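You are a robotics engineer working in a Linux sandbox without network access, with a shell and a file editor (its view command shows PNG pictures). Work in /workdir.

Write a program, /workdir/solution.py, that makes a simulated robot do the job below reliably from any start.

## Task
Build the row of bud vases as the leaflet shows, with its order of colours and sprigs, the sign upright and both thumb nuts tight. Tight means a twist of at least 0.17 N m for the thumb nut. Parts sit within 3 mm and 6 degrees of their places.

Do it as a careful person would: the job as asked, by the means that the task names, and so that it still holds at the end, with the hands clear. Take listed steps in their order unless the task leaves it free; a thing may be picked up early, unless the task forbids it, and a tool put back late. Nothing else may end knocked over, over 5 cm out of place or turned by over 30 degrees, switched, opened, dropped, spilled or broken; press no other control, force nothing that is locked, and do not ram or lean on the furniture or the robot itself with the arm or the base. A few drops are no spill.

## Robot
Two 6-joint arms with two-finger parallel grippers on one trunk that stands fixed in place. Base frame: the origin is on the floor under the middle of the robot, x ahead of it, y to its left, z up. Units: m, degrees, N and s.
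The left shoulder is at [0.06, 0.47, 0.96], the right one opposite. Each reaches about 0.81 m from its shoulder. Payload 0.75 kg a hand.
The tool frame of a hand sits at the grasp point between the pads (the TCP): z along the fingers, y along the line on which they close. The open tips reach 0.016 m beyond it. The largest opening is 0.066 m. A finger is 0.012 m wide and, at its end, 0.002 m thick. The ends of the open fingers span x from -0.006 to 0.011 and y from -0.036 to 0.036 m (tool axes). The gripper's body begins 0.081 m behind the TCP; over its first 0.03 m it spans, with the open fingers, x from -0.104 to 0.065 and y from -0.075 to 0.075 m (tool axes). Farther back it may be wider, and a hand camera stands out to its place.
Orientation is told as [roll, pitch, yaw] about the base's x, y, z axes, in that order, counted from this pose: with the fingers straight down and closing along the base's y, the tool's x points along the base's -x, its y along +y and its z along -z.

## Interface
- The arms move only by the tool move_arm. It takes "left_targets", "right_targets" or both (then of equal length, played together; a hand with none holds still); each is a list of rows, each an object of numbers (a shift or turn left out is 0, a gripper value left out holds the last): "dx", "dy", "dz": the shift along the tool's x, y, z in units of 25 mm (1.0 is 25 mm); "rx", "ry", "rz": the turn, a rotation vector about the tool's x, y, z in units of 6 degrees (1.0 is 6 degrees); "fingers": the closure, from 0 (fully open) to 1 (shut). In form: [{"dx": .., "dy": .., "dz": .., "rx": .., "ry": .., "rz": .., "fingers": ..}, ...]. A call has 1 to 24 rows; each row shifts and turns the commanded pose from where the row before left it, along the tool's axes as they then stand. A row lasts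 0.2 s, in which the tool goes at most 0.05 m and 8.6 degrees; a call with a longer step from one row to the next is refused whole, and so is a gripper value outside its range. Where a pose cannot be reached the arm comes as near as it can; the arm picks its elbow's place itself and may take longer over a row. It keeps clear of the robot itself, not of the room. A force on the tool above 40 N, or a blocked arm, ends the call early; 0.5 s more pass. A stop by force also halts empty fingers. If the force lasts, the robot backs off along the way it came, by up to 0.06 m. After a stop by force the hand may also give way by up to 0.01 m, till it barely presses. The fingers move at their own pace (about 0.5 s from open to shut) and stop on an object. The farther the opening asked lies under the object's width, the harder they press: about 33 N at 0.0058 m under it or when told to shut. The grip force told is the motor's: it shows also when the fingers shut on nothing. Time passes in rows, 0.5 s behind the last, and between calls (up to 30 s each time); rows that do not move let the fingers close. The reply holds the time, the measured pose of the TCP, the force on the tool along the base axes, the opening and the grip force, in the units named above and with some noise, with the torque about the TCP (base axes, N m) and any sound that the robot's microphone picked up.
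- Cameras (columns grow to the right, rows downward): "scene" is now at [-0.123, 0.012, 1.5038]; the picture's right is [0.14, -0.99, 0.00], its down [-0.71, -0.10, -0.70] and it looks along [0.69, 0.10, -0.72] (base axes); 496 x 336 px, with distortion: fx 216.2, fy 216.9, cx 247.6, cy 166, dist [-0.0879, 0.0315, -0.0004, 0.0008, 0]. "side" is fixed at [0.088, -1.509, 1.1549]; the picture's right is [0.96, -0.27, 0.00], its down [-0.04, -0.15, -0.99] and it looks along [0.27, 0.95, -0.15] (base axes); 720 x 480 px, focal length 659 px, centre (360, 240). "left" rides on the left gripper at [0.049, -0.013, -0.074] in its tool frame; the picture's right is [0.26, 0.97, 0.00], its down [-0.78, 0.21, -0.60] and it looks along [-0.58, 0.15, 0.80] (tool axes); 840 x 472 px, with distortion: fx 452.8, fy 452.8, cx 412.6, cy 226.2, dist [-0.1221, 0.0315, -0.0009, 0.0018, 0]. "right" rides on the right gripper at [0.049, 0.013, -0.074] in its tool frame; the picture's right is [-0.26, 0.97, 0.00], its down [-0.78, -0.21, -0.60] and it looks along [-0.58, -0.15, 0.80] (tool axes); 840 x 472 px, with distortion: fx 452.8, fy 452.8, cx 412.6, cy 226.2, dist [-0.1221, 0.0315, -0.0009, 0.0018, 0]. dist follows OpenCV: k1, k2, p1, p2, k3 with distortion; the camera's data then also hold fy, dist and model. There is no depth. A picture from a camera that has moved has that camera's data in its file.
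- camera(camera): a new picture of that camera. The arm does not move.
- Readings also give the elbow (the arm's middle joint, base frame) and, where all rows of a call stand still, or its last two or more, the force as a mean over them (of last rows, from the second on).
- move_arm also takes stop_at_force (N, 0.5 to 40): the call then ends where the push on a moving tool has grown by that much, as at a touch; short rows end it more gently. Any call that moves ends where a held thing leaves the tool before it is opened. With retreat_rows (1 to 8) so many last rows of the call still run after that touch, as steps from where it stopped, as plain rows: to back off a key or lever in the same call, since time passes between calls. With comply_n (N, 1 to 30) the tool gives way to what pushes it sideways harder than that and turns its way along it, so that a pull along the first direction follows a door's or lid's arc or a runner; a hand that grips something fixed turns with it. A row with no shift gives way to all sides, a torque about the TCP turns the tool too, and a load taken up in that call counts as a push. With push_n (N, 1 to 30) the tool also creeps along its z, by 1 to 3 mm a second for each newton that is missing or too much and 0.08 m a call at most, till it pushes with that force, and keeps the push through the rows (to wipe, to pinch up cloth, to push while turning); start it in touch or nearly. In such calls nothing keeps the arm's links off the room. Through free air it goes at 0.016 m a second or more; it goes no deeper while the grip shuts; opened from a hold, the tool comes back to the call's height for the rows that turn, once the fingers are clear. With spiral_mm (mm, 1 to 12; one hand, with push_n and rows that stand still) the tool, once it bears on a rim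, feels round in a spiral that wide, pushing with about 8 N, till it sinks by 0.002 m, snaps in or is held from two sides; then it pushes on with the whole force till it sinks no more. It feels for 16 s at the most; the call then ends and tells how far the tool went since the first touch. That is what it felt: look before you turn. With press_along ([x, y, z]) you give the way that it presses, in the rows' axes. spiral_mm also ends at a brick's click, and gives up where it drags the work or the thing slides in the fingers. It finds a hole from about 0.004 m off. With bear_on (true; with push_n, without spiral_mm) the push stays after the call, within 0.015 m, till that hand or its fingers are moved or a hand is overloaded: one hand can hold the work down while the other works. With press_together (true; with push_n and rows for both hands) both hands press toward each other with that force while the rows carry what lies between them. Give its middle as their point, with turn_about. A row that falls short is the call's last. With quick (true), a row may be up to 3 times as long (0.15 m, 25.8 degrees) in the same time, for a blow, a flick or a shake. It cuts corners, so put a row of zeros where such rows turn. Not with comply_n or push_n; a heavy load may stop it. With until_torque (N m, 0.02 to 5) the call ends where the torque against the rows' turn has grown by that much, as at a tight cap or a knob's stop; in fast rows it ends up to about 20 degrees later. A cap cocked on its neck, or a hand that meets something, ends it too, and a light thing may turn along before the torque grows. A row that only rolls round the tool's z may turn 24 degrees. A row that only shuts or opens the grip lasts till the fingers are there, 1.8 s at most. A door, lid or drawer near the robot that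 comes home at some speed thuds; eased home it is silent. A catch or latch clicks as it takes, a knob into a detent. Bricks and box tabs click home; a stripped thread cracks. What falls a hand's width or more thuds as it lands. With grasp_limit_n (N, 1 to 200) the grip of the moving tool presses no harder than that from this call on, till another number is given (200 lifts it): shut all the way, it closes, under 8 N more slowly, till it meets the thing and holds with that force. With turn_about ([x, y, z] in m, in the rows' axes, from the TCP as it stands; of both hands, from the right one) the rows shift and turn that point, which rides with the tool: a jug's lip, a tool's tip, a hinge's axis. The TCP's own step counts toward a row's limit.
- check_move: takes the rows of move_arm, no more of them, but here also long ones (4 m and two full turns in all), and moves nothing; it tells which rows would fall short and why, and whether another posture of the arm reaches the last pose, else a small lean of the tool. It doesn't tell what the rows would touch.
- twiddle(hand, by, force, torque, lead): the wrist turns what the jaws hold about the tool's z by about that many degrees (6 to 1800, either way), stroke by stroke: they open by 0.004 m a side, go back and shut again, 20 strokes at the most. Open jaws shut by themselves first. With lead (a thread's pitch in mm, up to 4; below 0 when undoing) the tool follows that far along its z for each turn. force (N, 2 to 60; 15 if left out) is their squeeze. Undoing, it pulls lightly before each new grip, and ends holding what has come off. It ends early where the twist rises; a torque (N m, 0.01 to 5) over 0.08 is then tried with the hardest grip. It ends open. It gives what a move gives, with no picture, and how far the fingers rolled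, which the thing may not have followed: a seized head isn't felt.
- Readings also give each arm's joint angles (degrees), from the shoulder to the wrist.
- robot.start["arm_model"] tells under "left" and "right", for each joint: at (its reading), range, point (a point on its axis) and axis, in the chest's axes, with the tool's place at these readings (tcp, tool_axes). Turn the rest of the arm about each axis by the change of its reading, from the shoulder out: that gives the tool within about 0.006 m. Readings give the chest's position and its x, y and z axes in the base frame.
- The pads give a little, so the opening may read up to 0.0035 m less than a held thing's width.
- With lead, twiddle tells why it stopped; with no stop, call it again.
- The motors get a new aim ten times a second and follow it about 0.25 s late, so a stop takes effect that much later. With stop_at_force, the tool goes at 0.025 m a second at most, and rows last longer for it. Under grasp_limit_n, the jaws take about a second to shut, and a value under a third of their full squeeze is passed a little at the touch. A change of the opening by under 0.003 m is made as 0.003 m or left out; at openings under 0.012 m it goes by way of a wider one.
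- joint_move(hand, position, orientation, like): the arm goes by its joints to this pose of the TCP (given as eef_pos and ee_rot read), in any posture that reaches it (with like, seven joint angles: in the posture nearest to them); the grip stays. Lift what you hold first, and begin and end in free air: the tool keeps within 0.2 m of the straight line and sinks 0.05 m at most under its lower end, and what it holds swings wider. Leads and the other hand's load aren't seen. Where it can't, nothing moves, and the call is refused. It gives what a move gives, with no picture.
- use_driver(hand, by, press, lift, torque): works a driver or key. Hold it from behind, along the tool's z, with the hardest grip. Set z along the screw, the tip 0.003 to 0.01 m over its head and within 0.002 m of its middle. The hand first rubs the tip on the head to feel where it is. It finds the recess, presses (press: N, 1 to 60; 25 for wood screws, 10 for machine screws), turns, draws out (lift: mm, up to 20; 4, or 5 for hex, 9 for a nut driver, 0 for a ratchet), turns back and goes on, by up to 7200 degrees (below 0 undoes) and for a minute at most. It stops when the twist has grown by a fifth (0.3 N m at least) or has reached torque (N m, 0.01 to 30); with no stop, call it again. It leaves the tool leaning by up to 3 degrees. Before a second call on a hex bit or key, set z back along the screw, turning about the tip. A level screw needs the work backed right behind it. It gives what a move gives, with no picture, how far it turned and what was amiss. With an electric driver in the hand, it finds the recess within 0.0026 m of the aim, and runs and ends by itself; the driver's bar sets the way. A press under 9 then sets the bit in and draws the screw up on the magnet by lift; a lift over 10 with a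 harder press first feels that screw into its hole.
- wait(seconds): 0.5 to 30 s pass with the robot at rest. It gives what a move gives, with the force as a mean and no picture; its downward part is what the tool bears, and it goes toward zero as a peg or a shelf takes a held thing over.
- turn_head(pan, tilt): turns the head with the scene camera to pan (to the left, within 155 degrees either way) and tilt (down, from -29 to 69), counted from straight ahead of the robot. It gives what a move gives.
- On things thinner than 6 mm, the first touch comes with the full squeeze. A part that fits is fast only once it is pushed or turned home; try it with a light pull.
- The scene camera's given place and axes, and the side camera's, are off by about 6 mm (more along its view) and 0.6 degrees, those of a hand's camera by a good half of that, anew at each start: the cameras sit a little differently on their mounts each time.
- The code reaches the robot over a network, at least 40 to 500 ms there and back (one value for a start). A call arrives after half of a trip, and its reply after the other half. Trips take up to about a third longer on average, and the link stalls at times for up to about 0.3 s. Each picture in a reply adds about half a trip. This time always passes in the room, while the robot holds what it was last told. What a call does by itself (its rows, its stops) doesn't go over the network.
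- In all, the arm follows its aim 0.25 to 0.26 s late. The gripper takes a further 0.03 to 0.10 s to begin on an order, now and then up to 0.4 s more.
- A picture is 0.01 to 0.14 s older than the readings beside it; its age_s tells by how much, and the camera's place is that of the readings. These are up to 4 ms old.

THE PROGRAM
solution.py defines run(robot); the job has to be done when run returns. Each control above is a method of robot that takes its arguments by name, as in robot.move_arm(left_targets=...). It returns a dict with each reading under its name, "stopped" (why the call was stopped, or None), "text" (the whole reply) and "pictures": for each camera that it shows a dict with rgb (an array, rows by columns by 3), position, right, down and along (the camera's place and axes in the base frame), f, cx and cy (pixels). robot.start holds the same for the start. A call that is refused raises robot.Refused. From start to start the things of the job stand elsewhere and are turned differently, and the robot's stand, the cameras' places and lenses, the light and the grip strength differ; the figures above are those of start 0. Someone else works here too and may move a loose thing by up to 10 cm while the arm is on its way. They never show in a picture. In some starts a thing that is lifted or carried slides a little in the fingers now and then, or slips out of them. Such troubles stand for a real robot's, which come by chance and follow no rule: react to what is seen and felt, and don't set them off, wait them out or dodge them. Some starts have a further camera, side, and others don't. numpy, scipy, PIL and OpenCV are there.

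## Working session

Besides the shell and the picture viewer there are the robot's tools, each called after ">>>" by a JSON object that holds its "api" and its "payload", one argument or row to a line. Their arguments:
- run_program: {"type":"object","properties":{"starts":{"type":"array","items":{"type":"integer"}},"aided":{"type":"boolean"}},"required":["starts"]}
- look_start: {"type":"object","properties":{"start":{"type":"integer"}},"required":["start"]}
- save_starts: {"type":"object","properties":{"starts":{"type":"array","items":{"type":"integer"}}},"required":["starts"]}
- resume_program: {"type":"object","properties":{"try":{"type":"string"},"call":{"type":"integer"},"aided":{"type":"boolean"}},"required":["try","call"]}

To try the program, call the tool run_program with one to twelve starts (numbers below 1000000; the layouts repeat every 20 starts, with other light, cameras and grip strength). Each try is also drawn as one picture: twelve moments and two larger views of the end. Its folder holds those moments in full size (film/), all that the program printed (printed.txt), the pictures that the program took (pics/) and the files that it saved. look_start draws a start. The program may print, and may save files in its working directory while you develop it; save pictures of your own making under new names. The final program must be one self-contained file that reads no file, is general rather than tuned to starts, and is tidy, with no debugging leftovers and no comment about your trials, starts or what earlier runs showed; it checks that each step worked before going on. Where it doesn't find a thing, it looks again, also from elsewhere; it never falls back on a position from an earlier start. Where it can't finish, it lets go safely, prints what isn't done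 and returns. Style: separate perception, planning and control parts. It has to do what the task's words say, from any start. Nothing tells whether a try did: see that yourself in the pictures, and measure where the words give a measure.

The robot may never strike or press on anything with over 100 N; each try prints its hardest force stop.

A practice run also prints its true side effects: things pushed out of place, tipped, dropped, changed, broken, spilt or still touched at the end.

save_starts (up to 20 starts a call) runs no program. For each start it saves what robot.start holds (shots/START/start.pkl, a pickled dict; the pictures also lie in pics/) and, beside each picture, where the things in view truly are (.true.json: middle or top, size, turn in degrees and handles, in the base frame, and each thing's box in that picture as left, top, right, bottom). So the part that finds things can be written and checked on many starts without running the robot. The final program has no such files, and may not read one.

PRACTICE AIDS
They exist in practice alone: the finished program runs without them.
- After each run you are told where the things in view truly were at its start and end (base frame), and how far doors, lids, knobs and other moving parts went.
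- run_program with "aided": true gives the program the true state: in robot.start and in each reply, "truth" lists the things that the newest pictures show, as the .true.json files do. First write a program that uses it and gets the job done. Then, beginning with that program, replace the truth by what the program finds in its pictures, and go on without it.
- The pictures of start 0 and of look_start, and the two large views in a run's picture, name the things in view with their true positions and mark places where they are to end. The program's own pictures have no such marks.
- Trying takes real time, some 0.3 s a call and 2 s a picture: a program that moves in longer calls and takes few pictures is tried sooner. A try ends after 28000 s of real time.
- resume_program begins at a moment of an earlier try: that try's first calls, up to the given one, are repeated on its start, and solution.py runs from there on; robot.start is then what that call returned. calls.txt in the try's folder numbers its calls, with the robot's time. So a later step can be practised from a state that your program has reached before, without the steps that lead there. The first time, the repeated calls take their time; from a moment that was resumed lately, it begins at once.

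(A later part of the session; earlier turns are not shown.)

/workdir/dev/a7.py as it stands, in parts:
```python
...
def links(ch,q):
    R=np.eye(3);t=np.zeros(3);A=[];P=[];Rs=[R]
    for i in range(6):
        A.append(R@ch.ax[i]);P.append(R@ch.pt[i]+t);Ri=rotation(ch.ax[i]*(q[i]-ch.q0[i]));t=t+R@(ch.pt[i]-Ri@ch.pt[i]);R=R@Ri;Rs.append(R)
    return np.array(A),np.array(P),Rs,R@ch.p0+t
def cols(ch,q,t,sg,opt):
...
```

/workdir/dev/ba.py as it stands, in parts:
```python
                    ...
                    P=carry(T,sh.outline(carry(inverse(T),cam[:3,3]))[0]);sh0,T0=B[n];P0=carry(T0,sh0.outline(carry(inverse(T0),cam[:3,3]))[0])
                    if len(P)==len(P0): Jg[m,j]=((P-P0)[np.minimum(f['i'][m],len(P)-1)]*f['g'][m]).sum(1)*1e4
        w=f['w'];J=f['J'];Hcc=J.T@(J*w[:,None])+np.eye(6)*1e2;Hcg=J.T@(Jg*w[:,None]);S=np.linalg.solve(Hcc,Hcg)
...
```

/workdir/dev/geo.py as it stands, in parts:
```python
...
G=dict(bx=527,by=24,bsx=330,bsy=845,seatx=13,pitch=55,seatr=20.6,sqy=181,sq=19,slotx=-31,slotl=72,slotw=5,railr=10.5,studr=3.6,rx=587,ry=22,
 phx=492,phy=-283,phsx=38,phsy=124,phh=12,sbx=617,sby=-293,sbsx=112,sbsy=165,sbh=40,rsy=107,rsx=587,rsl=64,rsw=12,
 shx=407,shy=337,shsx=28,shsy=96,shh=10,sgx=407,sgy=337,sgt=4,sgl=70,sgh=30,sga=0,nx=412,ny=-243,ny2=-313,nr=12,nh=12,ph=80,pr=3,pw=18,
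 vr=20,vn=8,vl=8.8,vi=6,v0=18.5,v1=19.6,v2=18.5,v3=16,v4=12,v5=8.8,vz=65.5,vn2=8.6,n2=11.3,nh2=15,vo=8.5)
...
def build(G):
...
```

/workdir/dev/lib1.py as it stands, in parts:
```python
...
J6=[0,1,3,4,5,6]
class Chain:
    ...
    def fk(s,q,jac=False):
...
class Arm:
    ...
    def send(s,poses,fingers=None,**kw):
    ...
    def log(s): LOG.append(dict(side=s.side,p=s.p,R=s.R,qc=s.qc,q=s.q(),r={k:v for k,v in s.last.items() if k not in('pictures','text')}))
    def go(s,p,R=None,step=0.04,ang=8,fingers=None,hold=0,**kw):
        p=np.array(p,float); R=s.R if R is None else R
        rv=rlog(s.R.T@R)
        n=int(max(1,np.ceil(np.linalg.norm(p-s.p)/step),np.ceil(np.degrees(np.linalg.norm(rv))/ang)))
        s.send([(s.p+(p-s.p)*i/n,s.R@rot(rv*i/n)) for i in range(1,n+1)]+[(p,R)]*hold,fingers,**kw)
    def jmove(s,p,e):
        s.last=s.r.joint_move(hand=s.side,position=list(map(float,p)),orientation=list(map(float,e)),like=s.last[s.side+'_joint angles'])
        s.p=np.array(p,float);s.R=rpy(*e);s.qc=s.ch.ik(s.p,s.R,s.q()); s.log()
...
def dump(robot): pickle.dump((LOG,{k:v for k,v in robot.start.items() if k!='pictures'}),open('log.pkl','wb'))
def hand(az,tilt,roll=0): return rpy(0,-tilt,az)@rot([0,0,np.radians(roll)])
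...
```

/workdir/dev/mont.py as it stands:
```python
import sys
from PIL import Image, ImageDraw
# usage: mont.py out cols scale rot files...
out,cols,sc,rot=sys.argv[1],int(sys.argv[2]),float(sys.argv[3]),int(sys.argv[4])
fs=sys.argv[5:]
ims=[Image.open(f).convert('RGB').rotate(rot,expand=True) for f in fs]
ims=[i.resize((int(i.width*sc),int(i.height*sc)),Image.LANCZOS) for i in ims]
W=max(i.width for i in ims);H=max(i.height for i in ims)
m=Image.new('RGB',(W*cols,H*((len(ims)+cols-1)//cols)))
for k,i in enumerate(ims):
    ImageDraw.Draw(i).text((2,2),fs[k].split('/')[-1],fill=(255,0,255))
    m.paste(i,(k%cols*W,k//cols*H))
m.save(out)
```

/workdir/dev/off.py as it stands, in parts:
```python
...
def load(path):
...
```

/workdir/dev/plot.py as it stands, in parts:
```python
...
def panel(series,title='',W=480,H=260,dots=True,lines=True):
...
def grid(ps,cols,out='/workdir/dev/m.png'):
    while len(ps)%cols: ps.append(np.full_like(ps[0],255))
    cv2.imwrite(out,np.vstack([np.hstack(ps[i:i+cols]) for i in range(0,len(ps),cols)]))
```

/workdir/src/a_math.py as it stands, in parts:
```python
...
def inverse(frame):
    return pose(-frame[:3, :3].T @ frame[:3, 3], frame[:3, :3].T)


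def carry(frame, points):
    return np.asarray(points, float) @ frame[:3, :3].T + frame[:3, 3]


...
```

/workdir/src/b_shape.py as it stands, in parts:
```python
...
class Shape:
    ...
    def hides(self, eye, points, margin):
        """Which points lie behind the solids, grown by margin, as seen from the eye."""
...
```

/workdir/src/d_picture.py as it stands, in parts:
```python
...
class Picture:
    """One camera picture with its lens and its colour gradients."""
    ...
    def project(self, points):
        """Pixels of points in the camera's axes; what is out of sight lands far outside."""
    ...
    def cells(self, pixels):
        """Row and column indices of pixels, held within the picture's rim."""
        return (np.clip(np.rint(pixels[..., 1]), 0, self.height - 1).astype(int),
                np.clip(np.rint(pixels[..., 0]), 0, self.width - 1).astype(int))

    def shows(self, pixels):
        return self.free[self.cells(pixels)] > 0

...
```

View /workdir/dev/m.png

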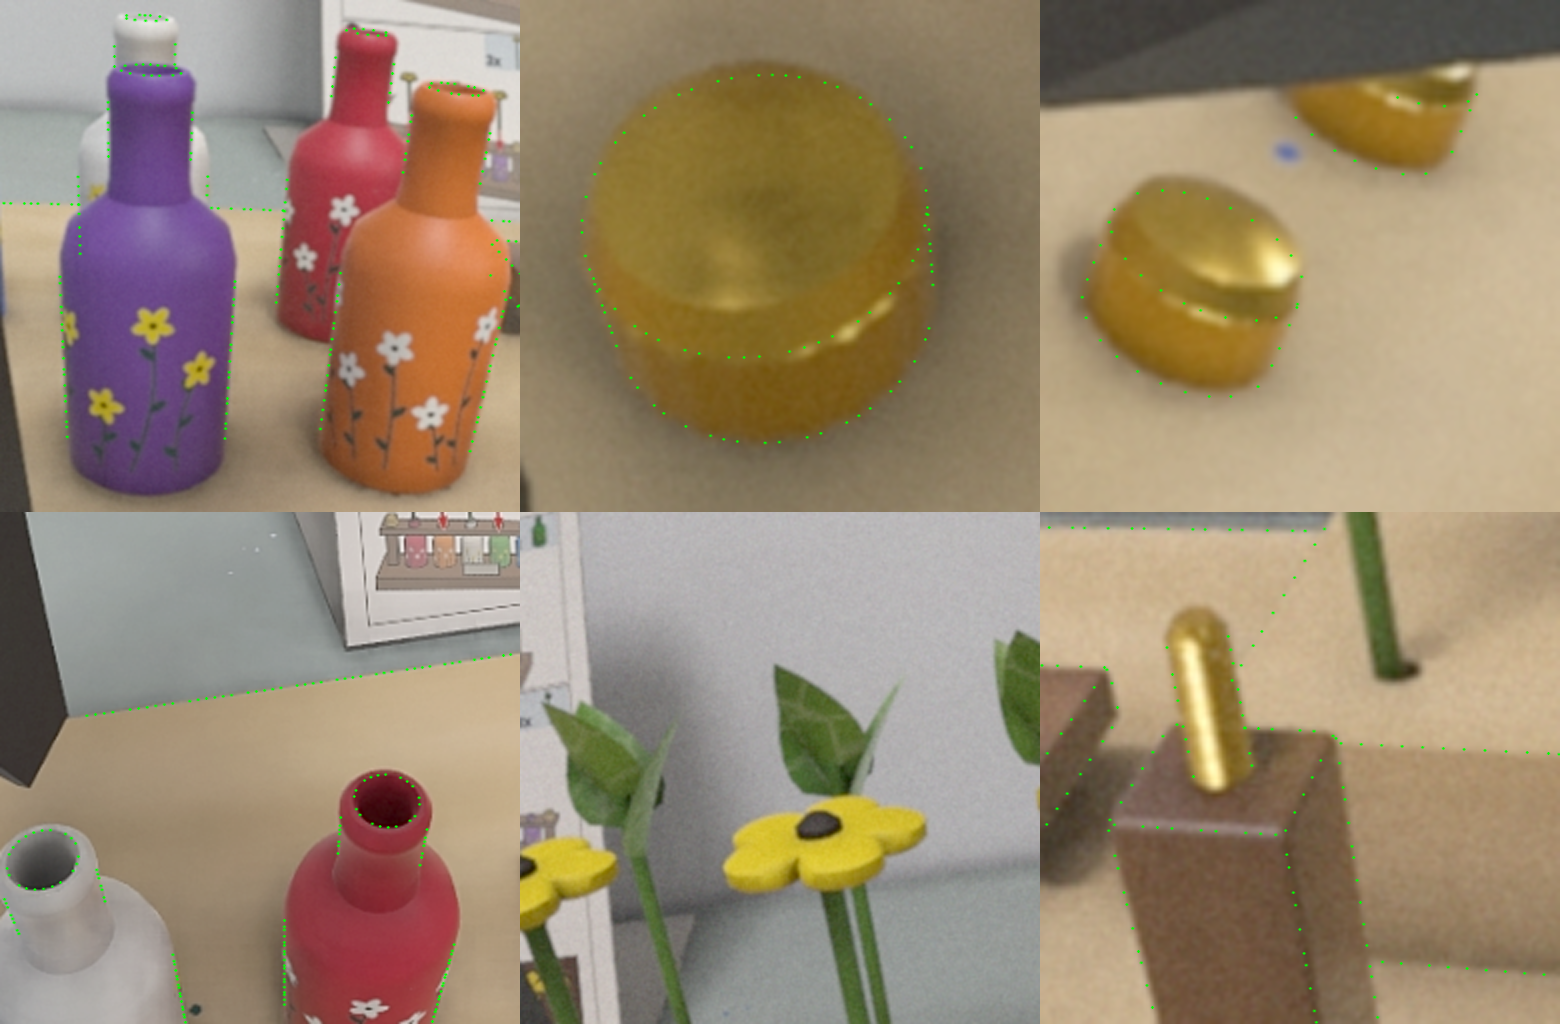

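```bash
cd /workdir/dev; sed -i "s/\*f\['g'\]\[m\]/*g[m]/" a9.py; python3 a9.py | tail -n +3; python3 mont.py m.png 1 0.7 0 m.png
```

```text
12 0.71 0.62
10 0.74 0.62
8 0.73 0.62
6 0.73 0.6
5 0.73 0.59
4 0.73 0.6
3 0.73 0.59
3 0.73 0.59
{'xa': -1.06, 'xb': 9.0, 'xc': -19.18, 'xd': 18.8, 'yf': 26.01, 'yb': 23.0, 'yi': 4.87, 'y0': -0.03, 't': 1.58, 'za': 15.9, 'yi2': 5.6}
[-0.63   0.338  0.664 -0.037  0.011  0.006] [ 0.63   0.217  0.192 -0.118 -0.004 -0.06 ] [2.951 2.218 3.41  0.148 0.143 0.187]
1 left [5.588 0.034 2.219] [-0.208  0.307 -0.284]
1 right [-0.395 -1.591  5.02 ] [-0.053  0.118 -0.013]
5 left [-1.16   0.171  1.618] [-0.113 -0.075  0.454]
5 right [-1.524 -3.036  1.562] [-0.014  0.197  0.3  ]
8 left [-1.703  2.419  3.69 ] [ 0.095  0.074 -0.099]
8 right [-1.007 -1.265 -3.301] [-0.246  0.237  0.068]
```

```bash
cd /workdir
cd dev; cat > a10.py <<'E'
from a7 import *
out=[[[],[]] for _ in range(6)]
def torques(ch,q):
    A,P,Rs,tcp=links(ch,q);m=[((P[1]+P[2])/2,1,1.),(P[3],2,.8),((P[5]),5,.9)]
    return np.array([sum(np.cross(p-P[i],-Z*9.8*w)@A[i] for p,l,w in m if l>=i) for i in range(6)])
ps=[]
for j in range(6):
    ser=[]
    for s in(1,5,8):
      LOG,st=pickle.load(open(f'/workdir/runs/004_start{s}/log.pkl','rb'))
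      for side in('left','right'):
        ch=Chain(st,side);l=[x for x in LOG if x['side']==side][:-4]
        D=np.array([(torques(ch,b['q'])[j],(b['qc']-a['qc'])[j]/DEG,(b['q']-b['qc'])[j]/DEG) for a,b in zip(l,l[1:])]);D=D[np.abs(D[:,1])>2]
        A=np.c_[np.ones(len(D)),D[:,0],np.sign(D[:,1]),np.sign(D[:,1])*np.abs(D[:,0])];x=np.linalg.solve(A.T@A+1e-3*np.eye(4),A.T@D[:,2])
        print(j,s,side,x,(D[:,2]-A@x).std().round(2))
        ser.append((D[:,0] if j in(1,2,4) else np.clip(D[:,1],-20,20),D[:,2]))
    ps.append(panel(ser,f'j{j}',lines=False))
grid(ps,3)
E
python3 a10.py
```

```text
0 1 left [ 0.042  0.    -0.16   0.   ] 0.13
0 1 right [ 0.114  0.    -0.034  0.   ] 0.2
0 5 left [ 0.025  0.    -0.105  0.   ] 0.17
0 5 right [ 0.049  0.    -0.087  0.   ] 0.2
0 8 left [ 0.018  0.    -0.192  0.   ] 0.14
0 8 right [-0.022  0.    -0.136  0.   ] 0.2
1 1 left [ 0.223  0.097 -0.595 -0.002] 0.31
1 1 right [-0.172  0.153 -0.537 -0.023] 0.22
1 5 left [ 0.062  0.125 -0.089 -0.072] 0.19
1 5 right [ 0.203  0.112 -0.019 -0.08 ] 0.22
1 8 left [-0.734  0.232 -0.482 -0.035] 0.15
1 8 right [-0.381  0.194  0.185 -0.125] 0.23
2 1 left [-0.254  0.22  -0.35  -0.03 ] 0.59
2 1 right [ 3.707 -0.723 -4.427  0.903] 0.33
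2 5 left [ 0.4    0.048 -0.407 -0.038] 0.29
2 5 right [-0.115  0.176 -1.216  0.175] 0.39
2 8 left [ 2.116 -0.38  -0.971  0.121] 0.49
2 8 right [ 0.334  0.064  0.402 -0.205] 0.39
3 1 left [-0.014 -1.021 -0.102  0.636] 0.15
3 1 right [-0.046  5.257  0.03  -0.892] 0.14
3 5 left [ 0.063 -1.482 -0.135  0.863] 0.1
3 5 right [-0.048  1.891 -0.15   1.655] 0.17
3 8 left [-0.132  1.646  0.149 -2.53 ] 0.28
3 8 right [-0.064 -1.085 -0.086 -0.32 ] 0.06
4 1 left [-0.106 -0.362 -0.011 -0.962] 0.36
4 1 right [-0.05   0.52  -0.175  0.7  ] 0.2
4 5 left [-0.065  0.374 -0.143 -0.128] 0.25
4 5 right [ 0.038  0.317 -0.13  -0.094] 0.24
4 8 left [-0.083  1.338 -0.097  0.542] 0.28
4 8 right [ 0.105 -0.036  0.024 -0.436] 0.28
5 1 left [-0.007  0.    -0.286  0.   ] 0.25
5 1 right [-0.061  0.    -0.482  0.   ] 0.46
5 5 left [-0.06  0.   -0.3   0.  ] 0.32
5 5 right [ 0.024  0.    -0.38   0.   ] 0.23
5 8 left [ 0.017  0.    -0.392  0.   ] 0.29
5 8 right [-0.078  0.    -0.294  0.   ] 0.17
```

View /workdir/dev/m.png

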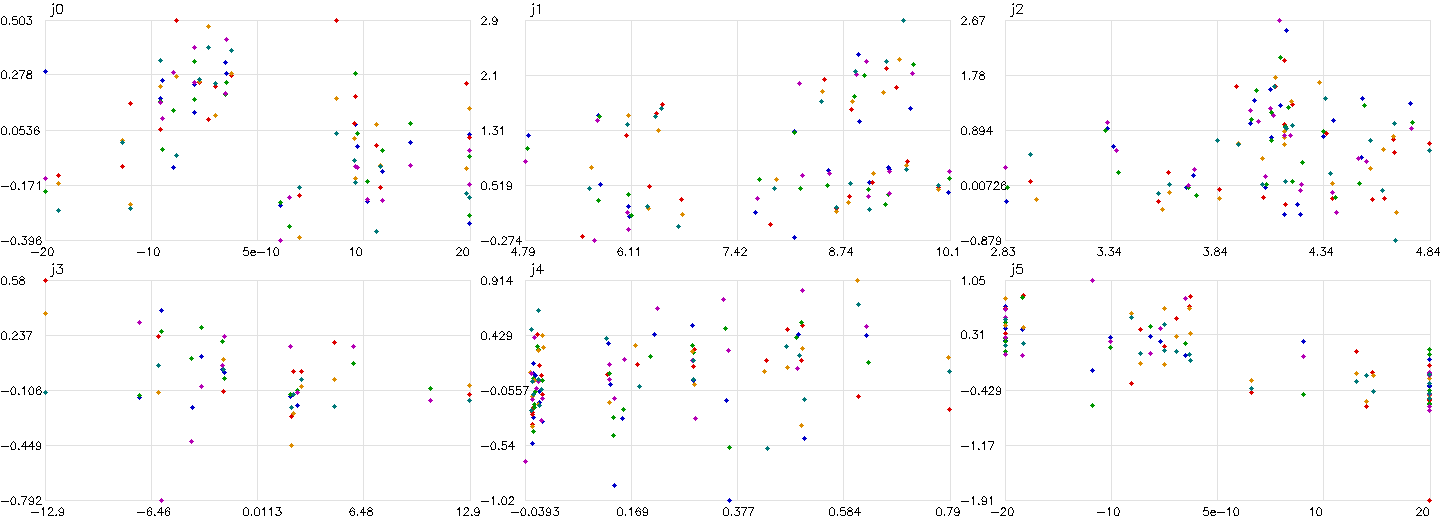

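```bash
cd /workdir; cat > solution.py <<'E'
import sys; sys.path.insert(0,'/workdir/dev')
from lib1 import *
def run(robot):
    L=Arm(robot,'left'); R=Arm(robot,'right')
    R.jmove([0.25,-0.55,1.05],[0,0,0]); L.jmove([0.36,0.2,1.0],[0,0,0])
    A=L; A.go([0.45,0.15,0.93],hand(-30,15),hold=3); q=A.qc.copy()
    for k in range(6): A.send([A.ch.fk(q)])
    for j in (0,1,2,4):
        for d in [.1]*16+[-.1]*(26 if j==1 else 16)+[.1]*(0 if j==1 else 12):
            q=q+np.radians(d)*np.eye(6)[j]; A.send([A.ch.fk(q)])
    for k in range(10): A.send([A.ch.fk(q)]*5)
    dump(robot)
E
```

```text
(no output)
```

>>> {"api": "run_program", "payload": {
  "starts": [2]
}}

```text
start 2: the program ran to its end; ended at 182 s after 193 calls; force stops 0; side effects: none; picture: runs/005_start2/film.png
truly, at the start (base frame, m): vase stand base middle [0.457, 0.022, 0.761], turned -90.0 degrees; square post middle [0.492, -0.243, 0.799], turned -90.0 degrees; square post middle [0.492, -0.323, 0.799], turned -90.0 degrees; red bud vase middle [0.582, 0.277, 0.796], turned -90.0 degrees; money plant sprig middle [0.656, -0.235, 0.835], turned -90.0 degrees; orange bud vase middle [0.497, 0.277, 0.796], turned -40.0 degrees; yellow silk flower middle [0.58, -0.231, 0.824], turned -90.0 degrees; white bud vase middle [0.582, 0.342, 0.796], turned 10.0 degrees; money plant sprig middle [0.656, -0.295, 0.835], turned -90.0 degrees; green bud vase middle [0.497, 0.407, 0.796], turned 60.0 degrees; yellow silk flower middle [0.58, -0.291, 0.824], turned -90.0 degrees; blue bud vase middle [0.582, 0.407, 0.796], turned 110.0 degrees; money plant sprig middle [0.656, -0.355, 0.835], turned -90.0 degrees; purple bud vase middle [0.497, 0.342, 0.796], turned 160.0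 degrees; yellow silk flower middle [0.58, -0.351, 0.824], turned -90.0 degrees; neck rail middle [0.587, 0.022, 0.768], turned -90.0 degrees
truly, at the end (base frame, m): vase stand base middle [0.457, 0.022, 0.761], turned -90.0 degrees; square post middle [0.492, -0.243, 0.799], turned -90.0 degrees; square post middle [0.492, -0.323, 0.799], turned -90.0 degrees; red bud vase middle [0.582, 0.277, 0.796], turned -90.0 degrees; money plant sprig middle [0.656, -0.235, 0.835], turned -90.0 degrees; orange bud vase middle [0.497, 0.277, 0.796], turned -40.0 degrees; yellow silk flower middle [0.58, -0.231, 0.824], turned -90.0 degrees; white bud vase middle [0.582, 0.342, 0.796], turned 10.0 degrees; money plant sprig middle [0.656, -0.295, 0.835], turned -90.0 degrees; green bud vase middle [0.497, 0.407, 0.796], turned 60.0 degrees; yellow silk flower middle [0.58, -0.291, 0.824], turned -90.0 degrees; blue bud vase middle [0.582, 0.407, 0.796], turned 110.0 degrees; money plant sprig middle [0.656, -0.355, 0.835], turned -90.0 degrees; purple bud vase middle [0.497, 0.342, 0.796], turned 160.0 degrees; yellow silk flower middle [0.58, -0.351, 0.824], turned -90.0 degrees; neck rail middle [0.587, 0.022, 0.768], turned -90.0 degrees
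```

```bash
cd /workdir/dev; cat > a11.py <<'E'
from lib1 import *; from plot import *
LOG,st=pickle.load(open('/workdir/runs/005_start2/log.pkl','rb'))
l=LOG[2:]
qc=np.degrees([x['qc'] for x in l]); q=np.degrees([x['q'] for x in l]); qr=np.array([x['r']['left_joint angles'] for x in l])[:,J6]
k=np.arange(len(l))
grid([panel([(k,qc[:,j]-qc[0,j]),(k,q[:,j]-qc[0,j])],f'j{j}',W=700,dots=False) for j in range(6)],2)
E
python3 a11.py
```

```text
(no output)
```

View /workdir/dev/m.png

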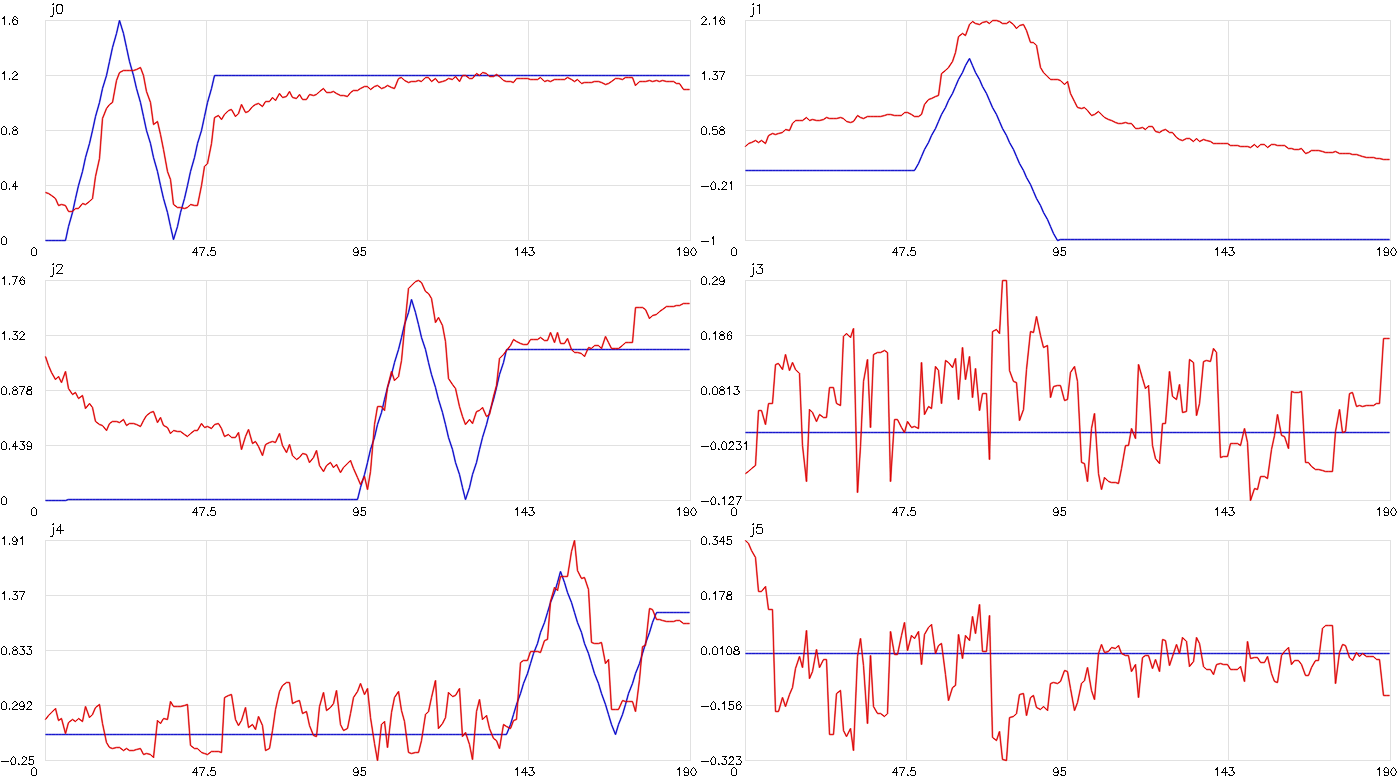

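```bash
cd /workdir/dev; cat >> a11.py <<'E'
P=np.array([x['r']['left_eef_pos'] for x in l])*1e3;Pc=np.array([x['p'] for x in l])*1e3;E=np.array([x['r']['left_ee_rot'] for x in l])
for i in list(range(1,12))+list(range(14,24))+list(range(50,62))+list(range(166,191)):
    print(i,l[i]['r']['clock'],'dc',(Pc[i]-Pc[i-1]).round(1),'dp',(P[i]-P[i-1]).round(1),'dq',' '.join(f'{v:5.2f}' for v in q[i]-q[i-1]))
E
python3 a11.py
```

```text
1 6.0 dc [-0.  0.  0.] dp [ 0.2 -0.1  0.1] dq -0.01  0.03 -0.07  0.00  0.04 -0.01
2 6.8 dc [0. 0. 0.] dp [0.2 0.  0.1] dq -0.02  0.02 -0.05  0.01  0.03 -0.02
3 7.7 dc [0. 0. 0.] dp [0.2 0.  0.1] dq -0.02  0.02 -0.05  0.01  0.03 -0.02
4 8.6 dc [0. 0. 0.] dp [ 0.3 -0.1  0.2] dq -0.05 -0.03  0.02  0.10 -0.11 -0.11
5 9.5 dc [0. 0. 0.] dp [ 0.1 -0.1  0. ] dq  0.00  0.03 -0.04  0.00  0.02  0.00
6 10.4 dc [0. 0. 0.] dp [0.1 0.  0. ] dq -0.00 -0.04  0.08 -0.03 -0.14  0.02
7 11.3 dc [-0.6 -0.7  0. ] dp [ 0.4  0.1 -0.4] dq -0.05  0.12 -0.14  0.04  0.11 -0.07
8 12.2 dc [-0.6 -0.7  0. ] dp [ 0.1 -0.1  0.1] dq  0.00  0.02 -0.05  0.00  0.03 -0.00
9 13.0 dc [-0.6 -0.7  0. ] dp [-0.3 -0.3  0. ] dq  0.02 -0.01  0.02  0.07 -0.02 -0.31
10 13.9 dc [-0.6 -0.7  0. ] dp [ 0.1 -0.1  0.1] dq  0.00  0.02 -0.05  0.00  0.03 -0.00
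11 14.8 dc [-0.6 -0.7  0. ] dp [-0.2 -0.2 -0.2] dq  0.04  0.01  0.03 -0.01 -0.03  0.04
14 17.4 dc [-0.6 -0.7  0. ] dp [-0.2 -0.2 -0.7] dq  0.03  0.10 -0.03  0.01  0.03  0.02
15 18.3 dc [-0.6 -0.7  0. ] dp [-0.6 -1.2  0.2] dq  0.15  0.04 -0.11 -0.01  0.07  0.06
16 19.2 dc [-0.6 -0.7  0. ] dp [-0.7 -0.9  0.1] dq  0.13  0.00 -0.02 -0.01  0.02  0.04
17 20.1 dc [-0.6 -0.7  0. ] dp [-0.9 -2.1  0.1] dq  0.29  0.01 -0.00 -0.14 -0.19 -0.03
18 21.0 dc [-0.6 -0.7  0. ] dp [ 0.3 -0.9  0.1] dq  0.08  0.03 -0.04 -0.07 -0.19  0.11
19 21.9 dc [-0.6 -0.7  0. ] dp [-0.5 -0.4  0. ] dq  0.03 -0.03  0.06  0.14 -0.05 -0.14
20 22.7 dc [-0.6 -0.7  0. ] dp [-0.1 -0.1 -0.1] dq  0.02  0.00  0.01 -0.01 -0.02  0.02
21 23.6 dc [-0.6 -0.7  0. ] dp [-0.9 -1.   0.1] dq  0.16 -0.01 -0.00 -0.02  0.02  0.07
22 24.5 dc [-0.6 -0.7  0. ] dp [-0.3 -0.4  0. ] dq  0.05  0.00 -0.01  0.01  0.00 -0.05
23 25.4 dc [0.6 0.7 0. ] dp [-0.1 -0.1 -0.2] dq  0.02  0.01  0.02 -0.01 -0.03  0.02
50 49.3 dc [-0.6 -0.7  0. ] dp [-1.2 -1.2  0.1] dq  0.19 -0.03  0.03  0.00 -0.00 -0.01
51 50.2 dc [-0.   0.  -0.9] dp [-0.1 -0.1  0. ] dq  0.02 -0.00  0.00 -0.00 -0.00  0.02
52 51.1 dc [-0.   0.  -0.9] dp [ 0.1 -0.2  0. ] dq -0.03  0.03 -0.04  0.13 -0.01 -0.10
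53 52.0 dc [-0.   0.  -0.9] dp [-1.2  1.1 -1.4] dq  0.04  0.15 -0.06 -0.10  0.54  0.09
54 52.9 dc [-0.   0.  -0.9] dp [-0.3 -0.1 -0.7] dq  0.03  0.07  0.01  0.01  0.02  0.02
55 53.7 dc [-0.   0.  -0.9] dp [ 0.  -0.1  0. ] dq  0.01  0.01 -0.02 -0.00  0.01  0.01
56 54.6 dc [-0.   0.  -0.9] dp [ 0.7 -0.4  0. ] dq -0.05  0.02 -0.00  0.08 -0.24 -0.09
57 55.5 dc [-0.   0.  -0.9] dp [-0.1 -0.1 -0.4] dq  0.02  0.02  0.04 -0.01 -0.07  0.02
58 56.4 dc [-0.   0.  -0.9] dp [ 0.  -0.5 -1.9] dq  0.06  0.30 -0.14 -0.06  0.05  0.01
59 57.5 dc [-0.   0.  -0.9] dp [-0.6  0.9 -1.2] dq -0.06  0.06  0.11  0.08  0.13 -0.09
60 58.4 dc [-0.1  0.  -0.9] dp [ 0.2 -0.3 -0.5] dq  0.01  0.04  0.06 -0.00 -0.20 -0.08
61 59.3 dc [-0.1  0.  -0.9] dp [ 0.1 -0.5 -0.1] dq  0.04  0.08 -0.11 -0.01  0.03  0.04
166 152.1 dc [ 0.2 -0.2  0.1] dp [ 0.1 -0.1  0.1] dq  0.00  0.02 -0.05  0.00  0.03 -0.00
167 153.0 dc [ 0.2 -0.2  0.1] dp [ 1.3 -1.4  0.4] dq  0.02  0.03 -0.05 -0.01 -0.49  0.03
168 153.9 dc [ 0.2 -0.2  0.1] dp [-0.1 -0.1  0. ] dq  0.02 -0.00  0.00 -0.00  0.00  0.02
169 154.8 dc [-0.2  0.2 -0.1] dp [0. 0. 0.] dq  0.00  0.00  0.00  0.00  0.00  0.00
170 155.6 dc [-0.2  0.2 -0.1] dp [-0.3  0.3 -0.1] dq -0.00 -0.01  0.02 -0.00  0.09  0.10
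171 156.5 dc [-0.2  0.2 -0.1] dp [-0.1  0.   0. ] dq  0.01 -0.01  0.02 -0.00 -0.01  0.01
172 157.4 dc [-0.2  0.2 -0.1] dp [0. 0. 0.] dq  0.00  0.00 -0.00  0.00  0.00  0.00
173 158.3 dc [-0.2  0.2 -0.1] dp [0. 0. 0.] dq  0.00  0.00  0.00  0.00  0.00  0.00
174 159.3 dc [-0.2  0.2 -0.1] dp [-0.7  0.9 -1.6] dq -0.05  0.01  0.28  0.08 -0.10 -0.18
175 160.2 dc [-0.2  0.2 -0.1] dp [-1.   0.5 -0.1] dq  0.02 -0.02  0.00  0.04  0.32  0.10
176 161.0 dc [-0.2  0.2 -0.1] dp [-0.7  0.8 -0.2] dq  0.00  0.00 -0.01 -0.04  0.32  0.02
177 161.9 dc [-0.2  0.2 -0.1] dp [0.  0.  0.1] dq -0.00 -0.01 -0.01  0.00  0.02 -0.00
178 162.8 dc [-0.2  0.2 -0.1] dp [-0.8  0.4  0.1] dq  0.01  0.00 -0.07  0.07  0.36 -0.04
179 163.7 dc [-0.2  0.2 -0.1] dp [0.  0.1 0. ] dq -0.01 -0.01  0.02  0.00 -0.01 -0.01
180 164.6 dc [-0.2  0.2 -0.1] dp [ 0.2 -0.2  0.1] dq  0.01 -0.01  0.01 -0.03 -0.10  0.02
181 166.3 dc [0. 0. 0.] dp [0.  0.1 0. ] dq -0.01 -0.01  0.02  0.00 -0.01 -0.01
182 167.9 dc [0. 0. 0.] dp [-0.1  0.   0. ] dq  0.01 -0.01  0.02 -0.00 -0.01  0.01
183 169.6 dc [0. 0. 0.] dp [0.  0.1 0. ] dq -0.01 -0.01  0.02  0.00 -0.01 -0.01
184 171.3 dc [0. 0. 0.] dp [0. 0. 0.] dq  0.00  0.00  0.00  0.00  0.00  0.00
185 173.0 dc [0. 0. 0.] dp [0. 0. 0.] dq  0.00  0.00  0.00  0.00  0.00  0.00
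186 174.7 dc [0. 0. 0.] dp [0.  0.1 0.1] dq -0.01 -0.02  0.01  0.00  0.01 -0.01
187 176.4 dc [0. 0. 0.] dp [0. 0. 0.] dq  0.00  0.00  0.00  0.00  0.00  0.00
188 178.0 dc [0. 0. 0.] dp [0. 0. 0.] dq -0.04 -0.01  0.02  0.13 -0.03 -0.11
189 179.7 dc [0. 0. 0.] dp [0. 0. 0.] dq  0.00  0.00  0.00  0.00  0.00  0.00
190 181.4 dc [0. 0. 0.] dp [0. 0. 0.] dq  0.00  0.00  0.00  0.00  0.00  0.00
```

```bash
cd /workdir
cd dev; cat > a12.py <<'E'
from geo import *
C=pickle.load(open('C.pkl','rb'));G['v5']=8.8;G['vz']=68.5;B=build(G)
rng=np.random.default_rng(0)
def ring(x,y,r,z0,z1,n=60): a=rng.uniform(0,6.28,n);return np.c_[x+r*np.cos(a),y+r*np.sin(a),rng.uniform(z0,z1,n)+749]*MM
def rec(x,y,sx,sy,z,n=300): return np.c_[x+rng.uniform(-.5,.5,n)*sx,y+rng.uniform(-.5,.5,n)*sy,np.full(n,749.+z)]*MM
P=dict(board=rec(537,22,330,850,0,3000),base=rec(457,22,84,394,24),rail=rec(587,22,34,386,24),post=ring(492,-243,9.5,20,80),red=ring(582,277,20,8,54),orange=ring(497,277,20,8,54),white=ring(582,342,20,8,54),green=ring(497,407,20,8,54),blue=ring(582,407,20,8,54),purple=ring(497,342,20,8,54),nut=np.r_[ring(417,-248,12,2,10,20),ring(417,-248,7,17,17,20)],flower=ring(580,-291,11,146,146),leaf=ring(656,-295,3,140,152),table=rec(330,0,50,800,-5),sign=np.r_[rec(405,340,1,60,28,20),rec(407,340,1,60,35,20)])
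S={k:[] for k in P}
def add(pic,cam):
    col={}
    for k,W in P.items():
        c=carry(inverse(cam),W);uv=pic.project(c);ok=pic.shows(uv)&(c[:,2]>0)
        for n,(sh,T) in B.items(): ok&=~sh.hides(carry(inverse(T),cam[:3,3]),carry(inverse(T),W),-.001)
        if ok.sum()>8: col[k]=np.median(np.log(pic.smooth[pic.cells(uv[ok])]+12),0)
    if 'board' in col:
        for k,v in col.items():
            c=v-col['board']*(k!='board');S[k].append([c[0]-c[1],c[2]-c[1],c.mean()])
for (s,k),cam in C.items(): add(load(f'/workdir/runs/004_start{s}/snap_{k:03d}.pkl')[1],cam)
for k,v in S.items(): print(k,len(v),np.median(v,0).round(2),np.percentile(v,3,0).round(2),np.percentile(v,97,0).round(2))
S={k:[] for k in P};ims=[]
for s in range(20):
    st=pickle.load(open(f'/workdir/shots/{s}/start.pkl','rb'));pic=Picture(st['pictures']['scene']);add(pic,pic.told_pose)
    pic=Picture(st['pictures']['side']);u,v=np.meshgrid(np.linspace(.24,-.2,300),np.linspace(.13,-.03,110));W=np.stack([.738+v*.42,u,.745+v*.9],-1)
    ims.append(cv2.remap(pic.rgb[...,::-1],pic.project(carry(inverse(pic.told_pose),W)).astype(np.float32),None,cv2.INTER_CUBIC))
print('scene')
for k,v in S.items(): print(k,np.median(v,0).round(2),np.std(v,0).round(2),end='; ') if v else 0
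grid(ims,5)
E
python3 a12.py
```

```text
board 156 [ 0.14 -0.26  4.95] [ 0.09 -0.32  4.75] [ 0.18 -0.2   5.3 ]
base 123 [ 0.08  0.12 -0.45] [ 0.03  0.04 -0.71] [ 0.15  0.17 -0.26]
rail 125 [ 0.1   0.08 -0.56] [ 0.04 -0.   -0.83] [ 0.17  0.15 -0.33]
post 51 [ 0.1  -0.05 -0.64] [ 0.03 -0.12 -0.94] [ 0.19  0.07 -0.34]
red 53 [ 0.5   0.14 -0.64] [ 0.29 -0.   -0.77] [ 0.94  0.38 -0.33]
orange 54 [ 0.41 -0.21 -0.54] [ 0.26 -0.43 -0.75] [ 0.52  0.03 -0.34]
white 42 [-0.07  0.16 -0.11] [-0.14  0.07 -0.36] [-0.01  0.23  0.04]
green 31 [-0.49 -0.35 -0.59] [-0.65 -0.48 -0.74] [-0.29 -0.17 -0.36]
blue 35 [-0.51  0.62 -0.53] [-0.81  0.5  -0.77] [-0.27  0.77 -0.31]
purple 41 [ 0.13  0.58 -0.6 ] [ 0.04  0.34 -0.75] [ 0.24  0.72 -0.24]
nut 42 [ 0.11 -0.47 -0.44] [ 0.05 -0.64 -0.65] [ 0.17 -0.26 -0.28]
flower 26 [-0.03 -1.22 -0.22] [-0.07 -1.47 -0.55] [-0.   -0.44  0.  ]
leaf 20 [-0.38 -0.5  -0.81] [-0.45 -0.59 -1.14] [-0.34 -0.19 -0.52]
table 64 [-0.19  0.24  0.13] [-0.21  0.19  0.04] [-0.18  0.26  0.37]
sign 29 [-0.05  0.07 -0.01] [-0.11 -0.01 -0.12] [-0.    0.16  0.28]
scene
board [ 0.15 -0.25  4.89] [0.04 0.04 0.14]; base [ 0.07  0.1  -0.53] [0.01 0.02 0.07]; rail [ 0.11  0.02 -0.56] [0.02 0.03 0.15]; post [ 0.06 -0.06 -0.42] [0.03 0.04 0.16]; red [ 0.54  0.16 -0.46] [0.15 0.11 0.13]; orange [ 0.27 -0.12 -0.25] [0.09 0.08 0.08]; white [-0.06  0.13 -0.01] [0.04 0.04 0.07]; green [-0.4  -0.37 -0.36] [0.15 0.15 0.16]; blue [-0.39  0.62 -0.34] [0.14 0.1  0.12]; purple [ 0.12  0.53 -0.38] [0.03 0.12 0.1 ]; nut [ 0.05 -0.21 -0.15] [0.03 0.14 0.15]; flower [-0.1  -0.3  -0.04] [0.04 0.31 0.33]; leaf [-0.27  0.05 -0.56] [0.1  0.27 0.42]; table [-0.2   0.23  0.16] [0.01 0.02 0.03]; sign [-0.07  0.09  0.01] [0.03 0.05 0.12]; 
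```

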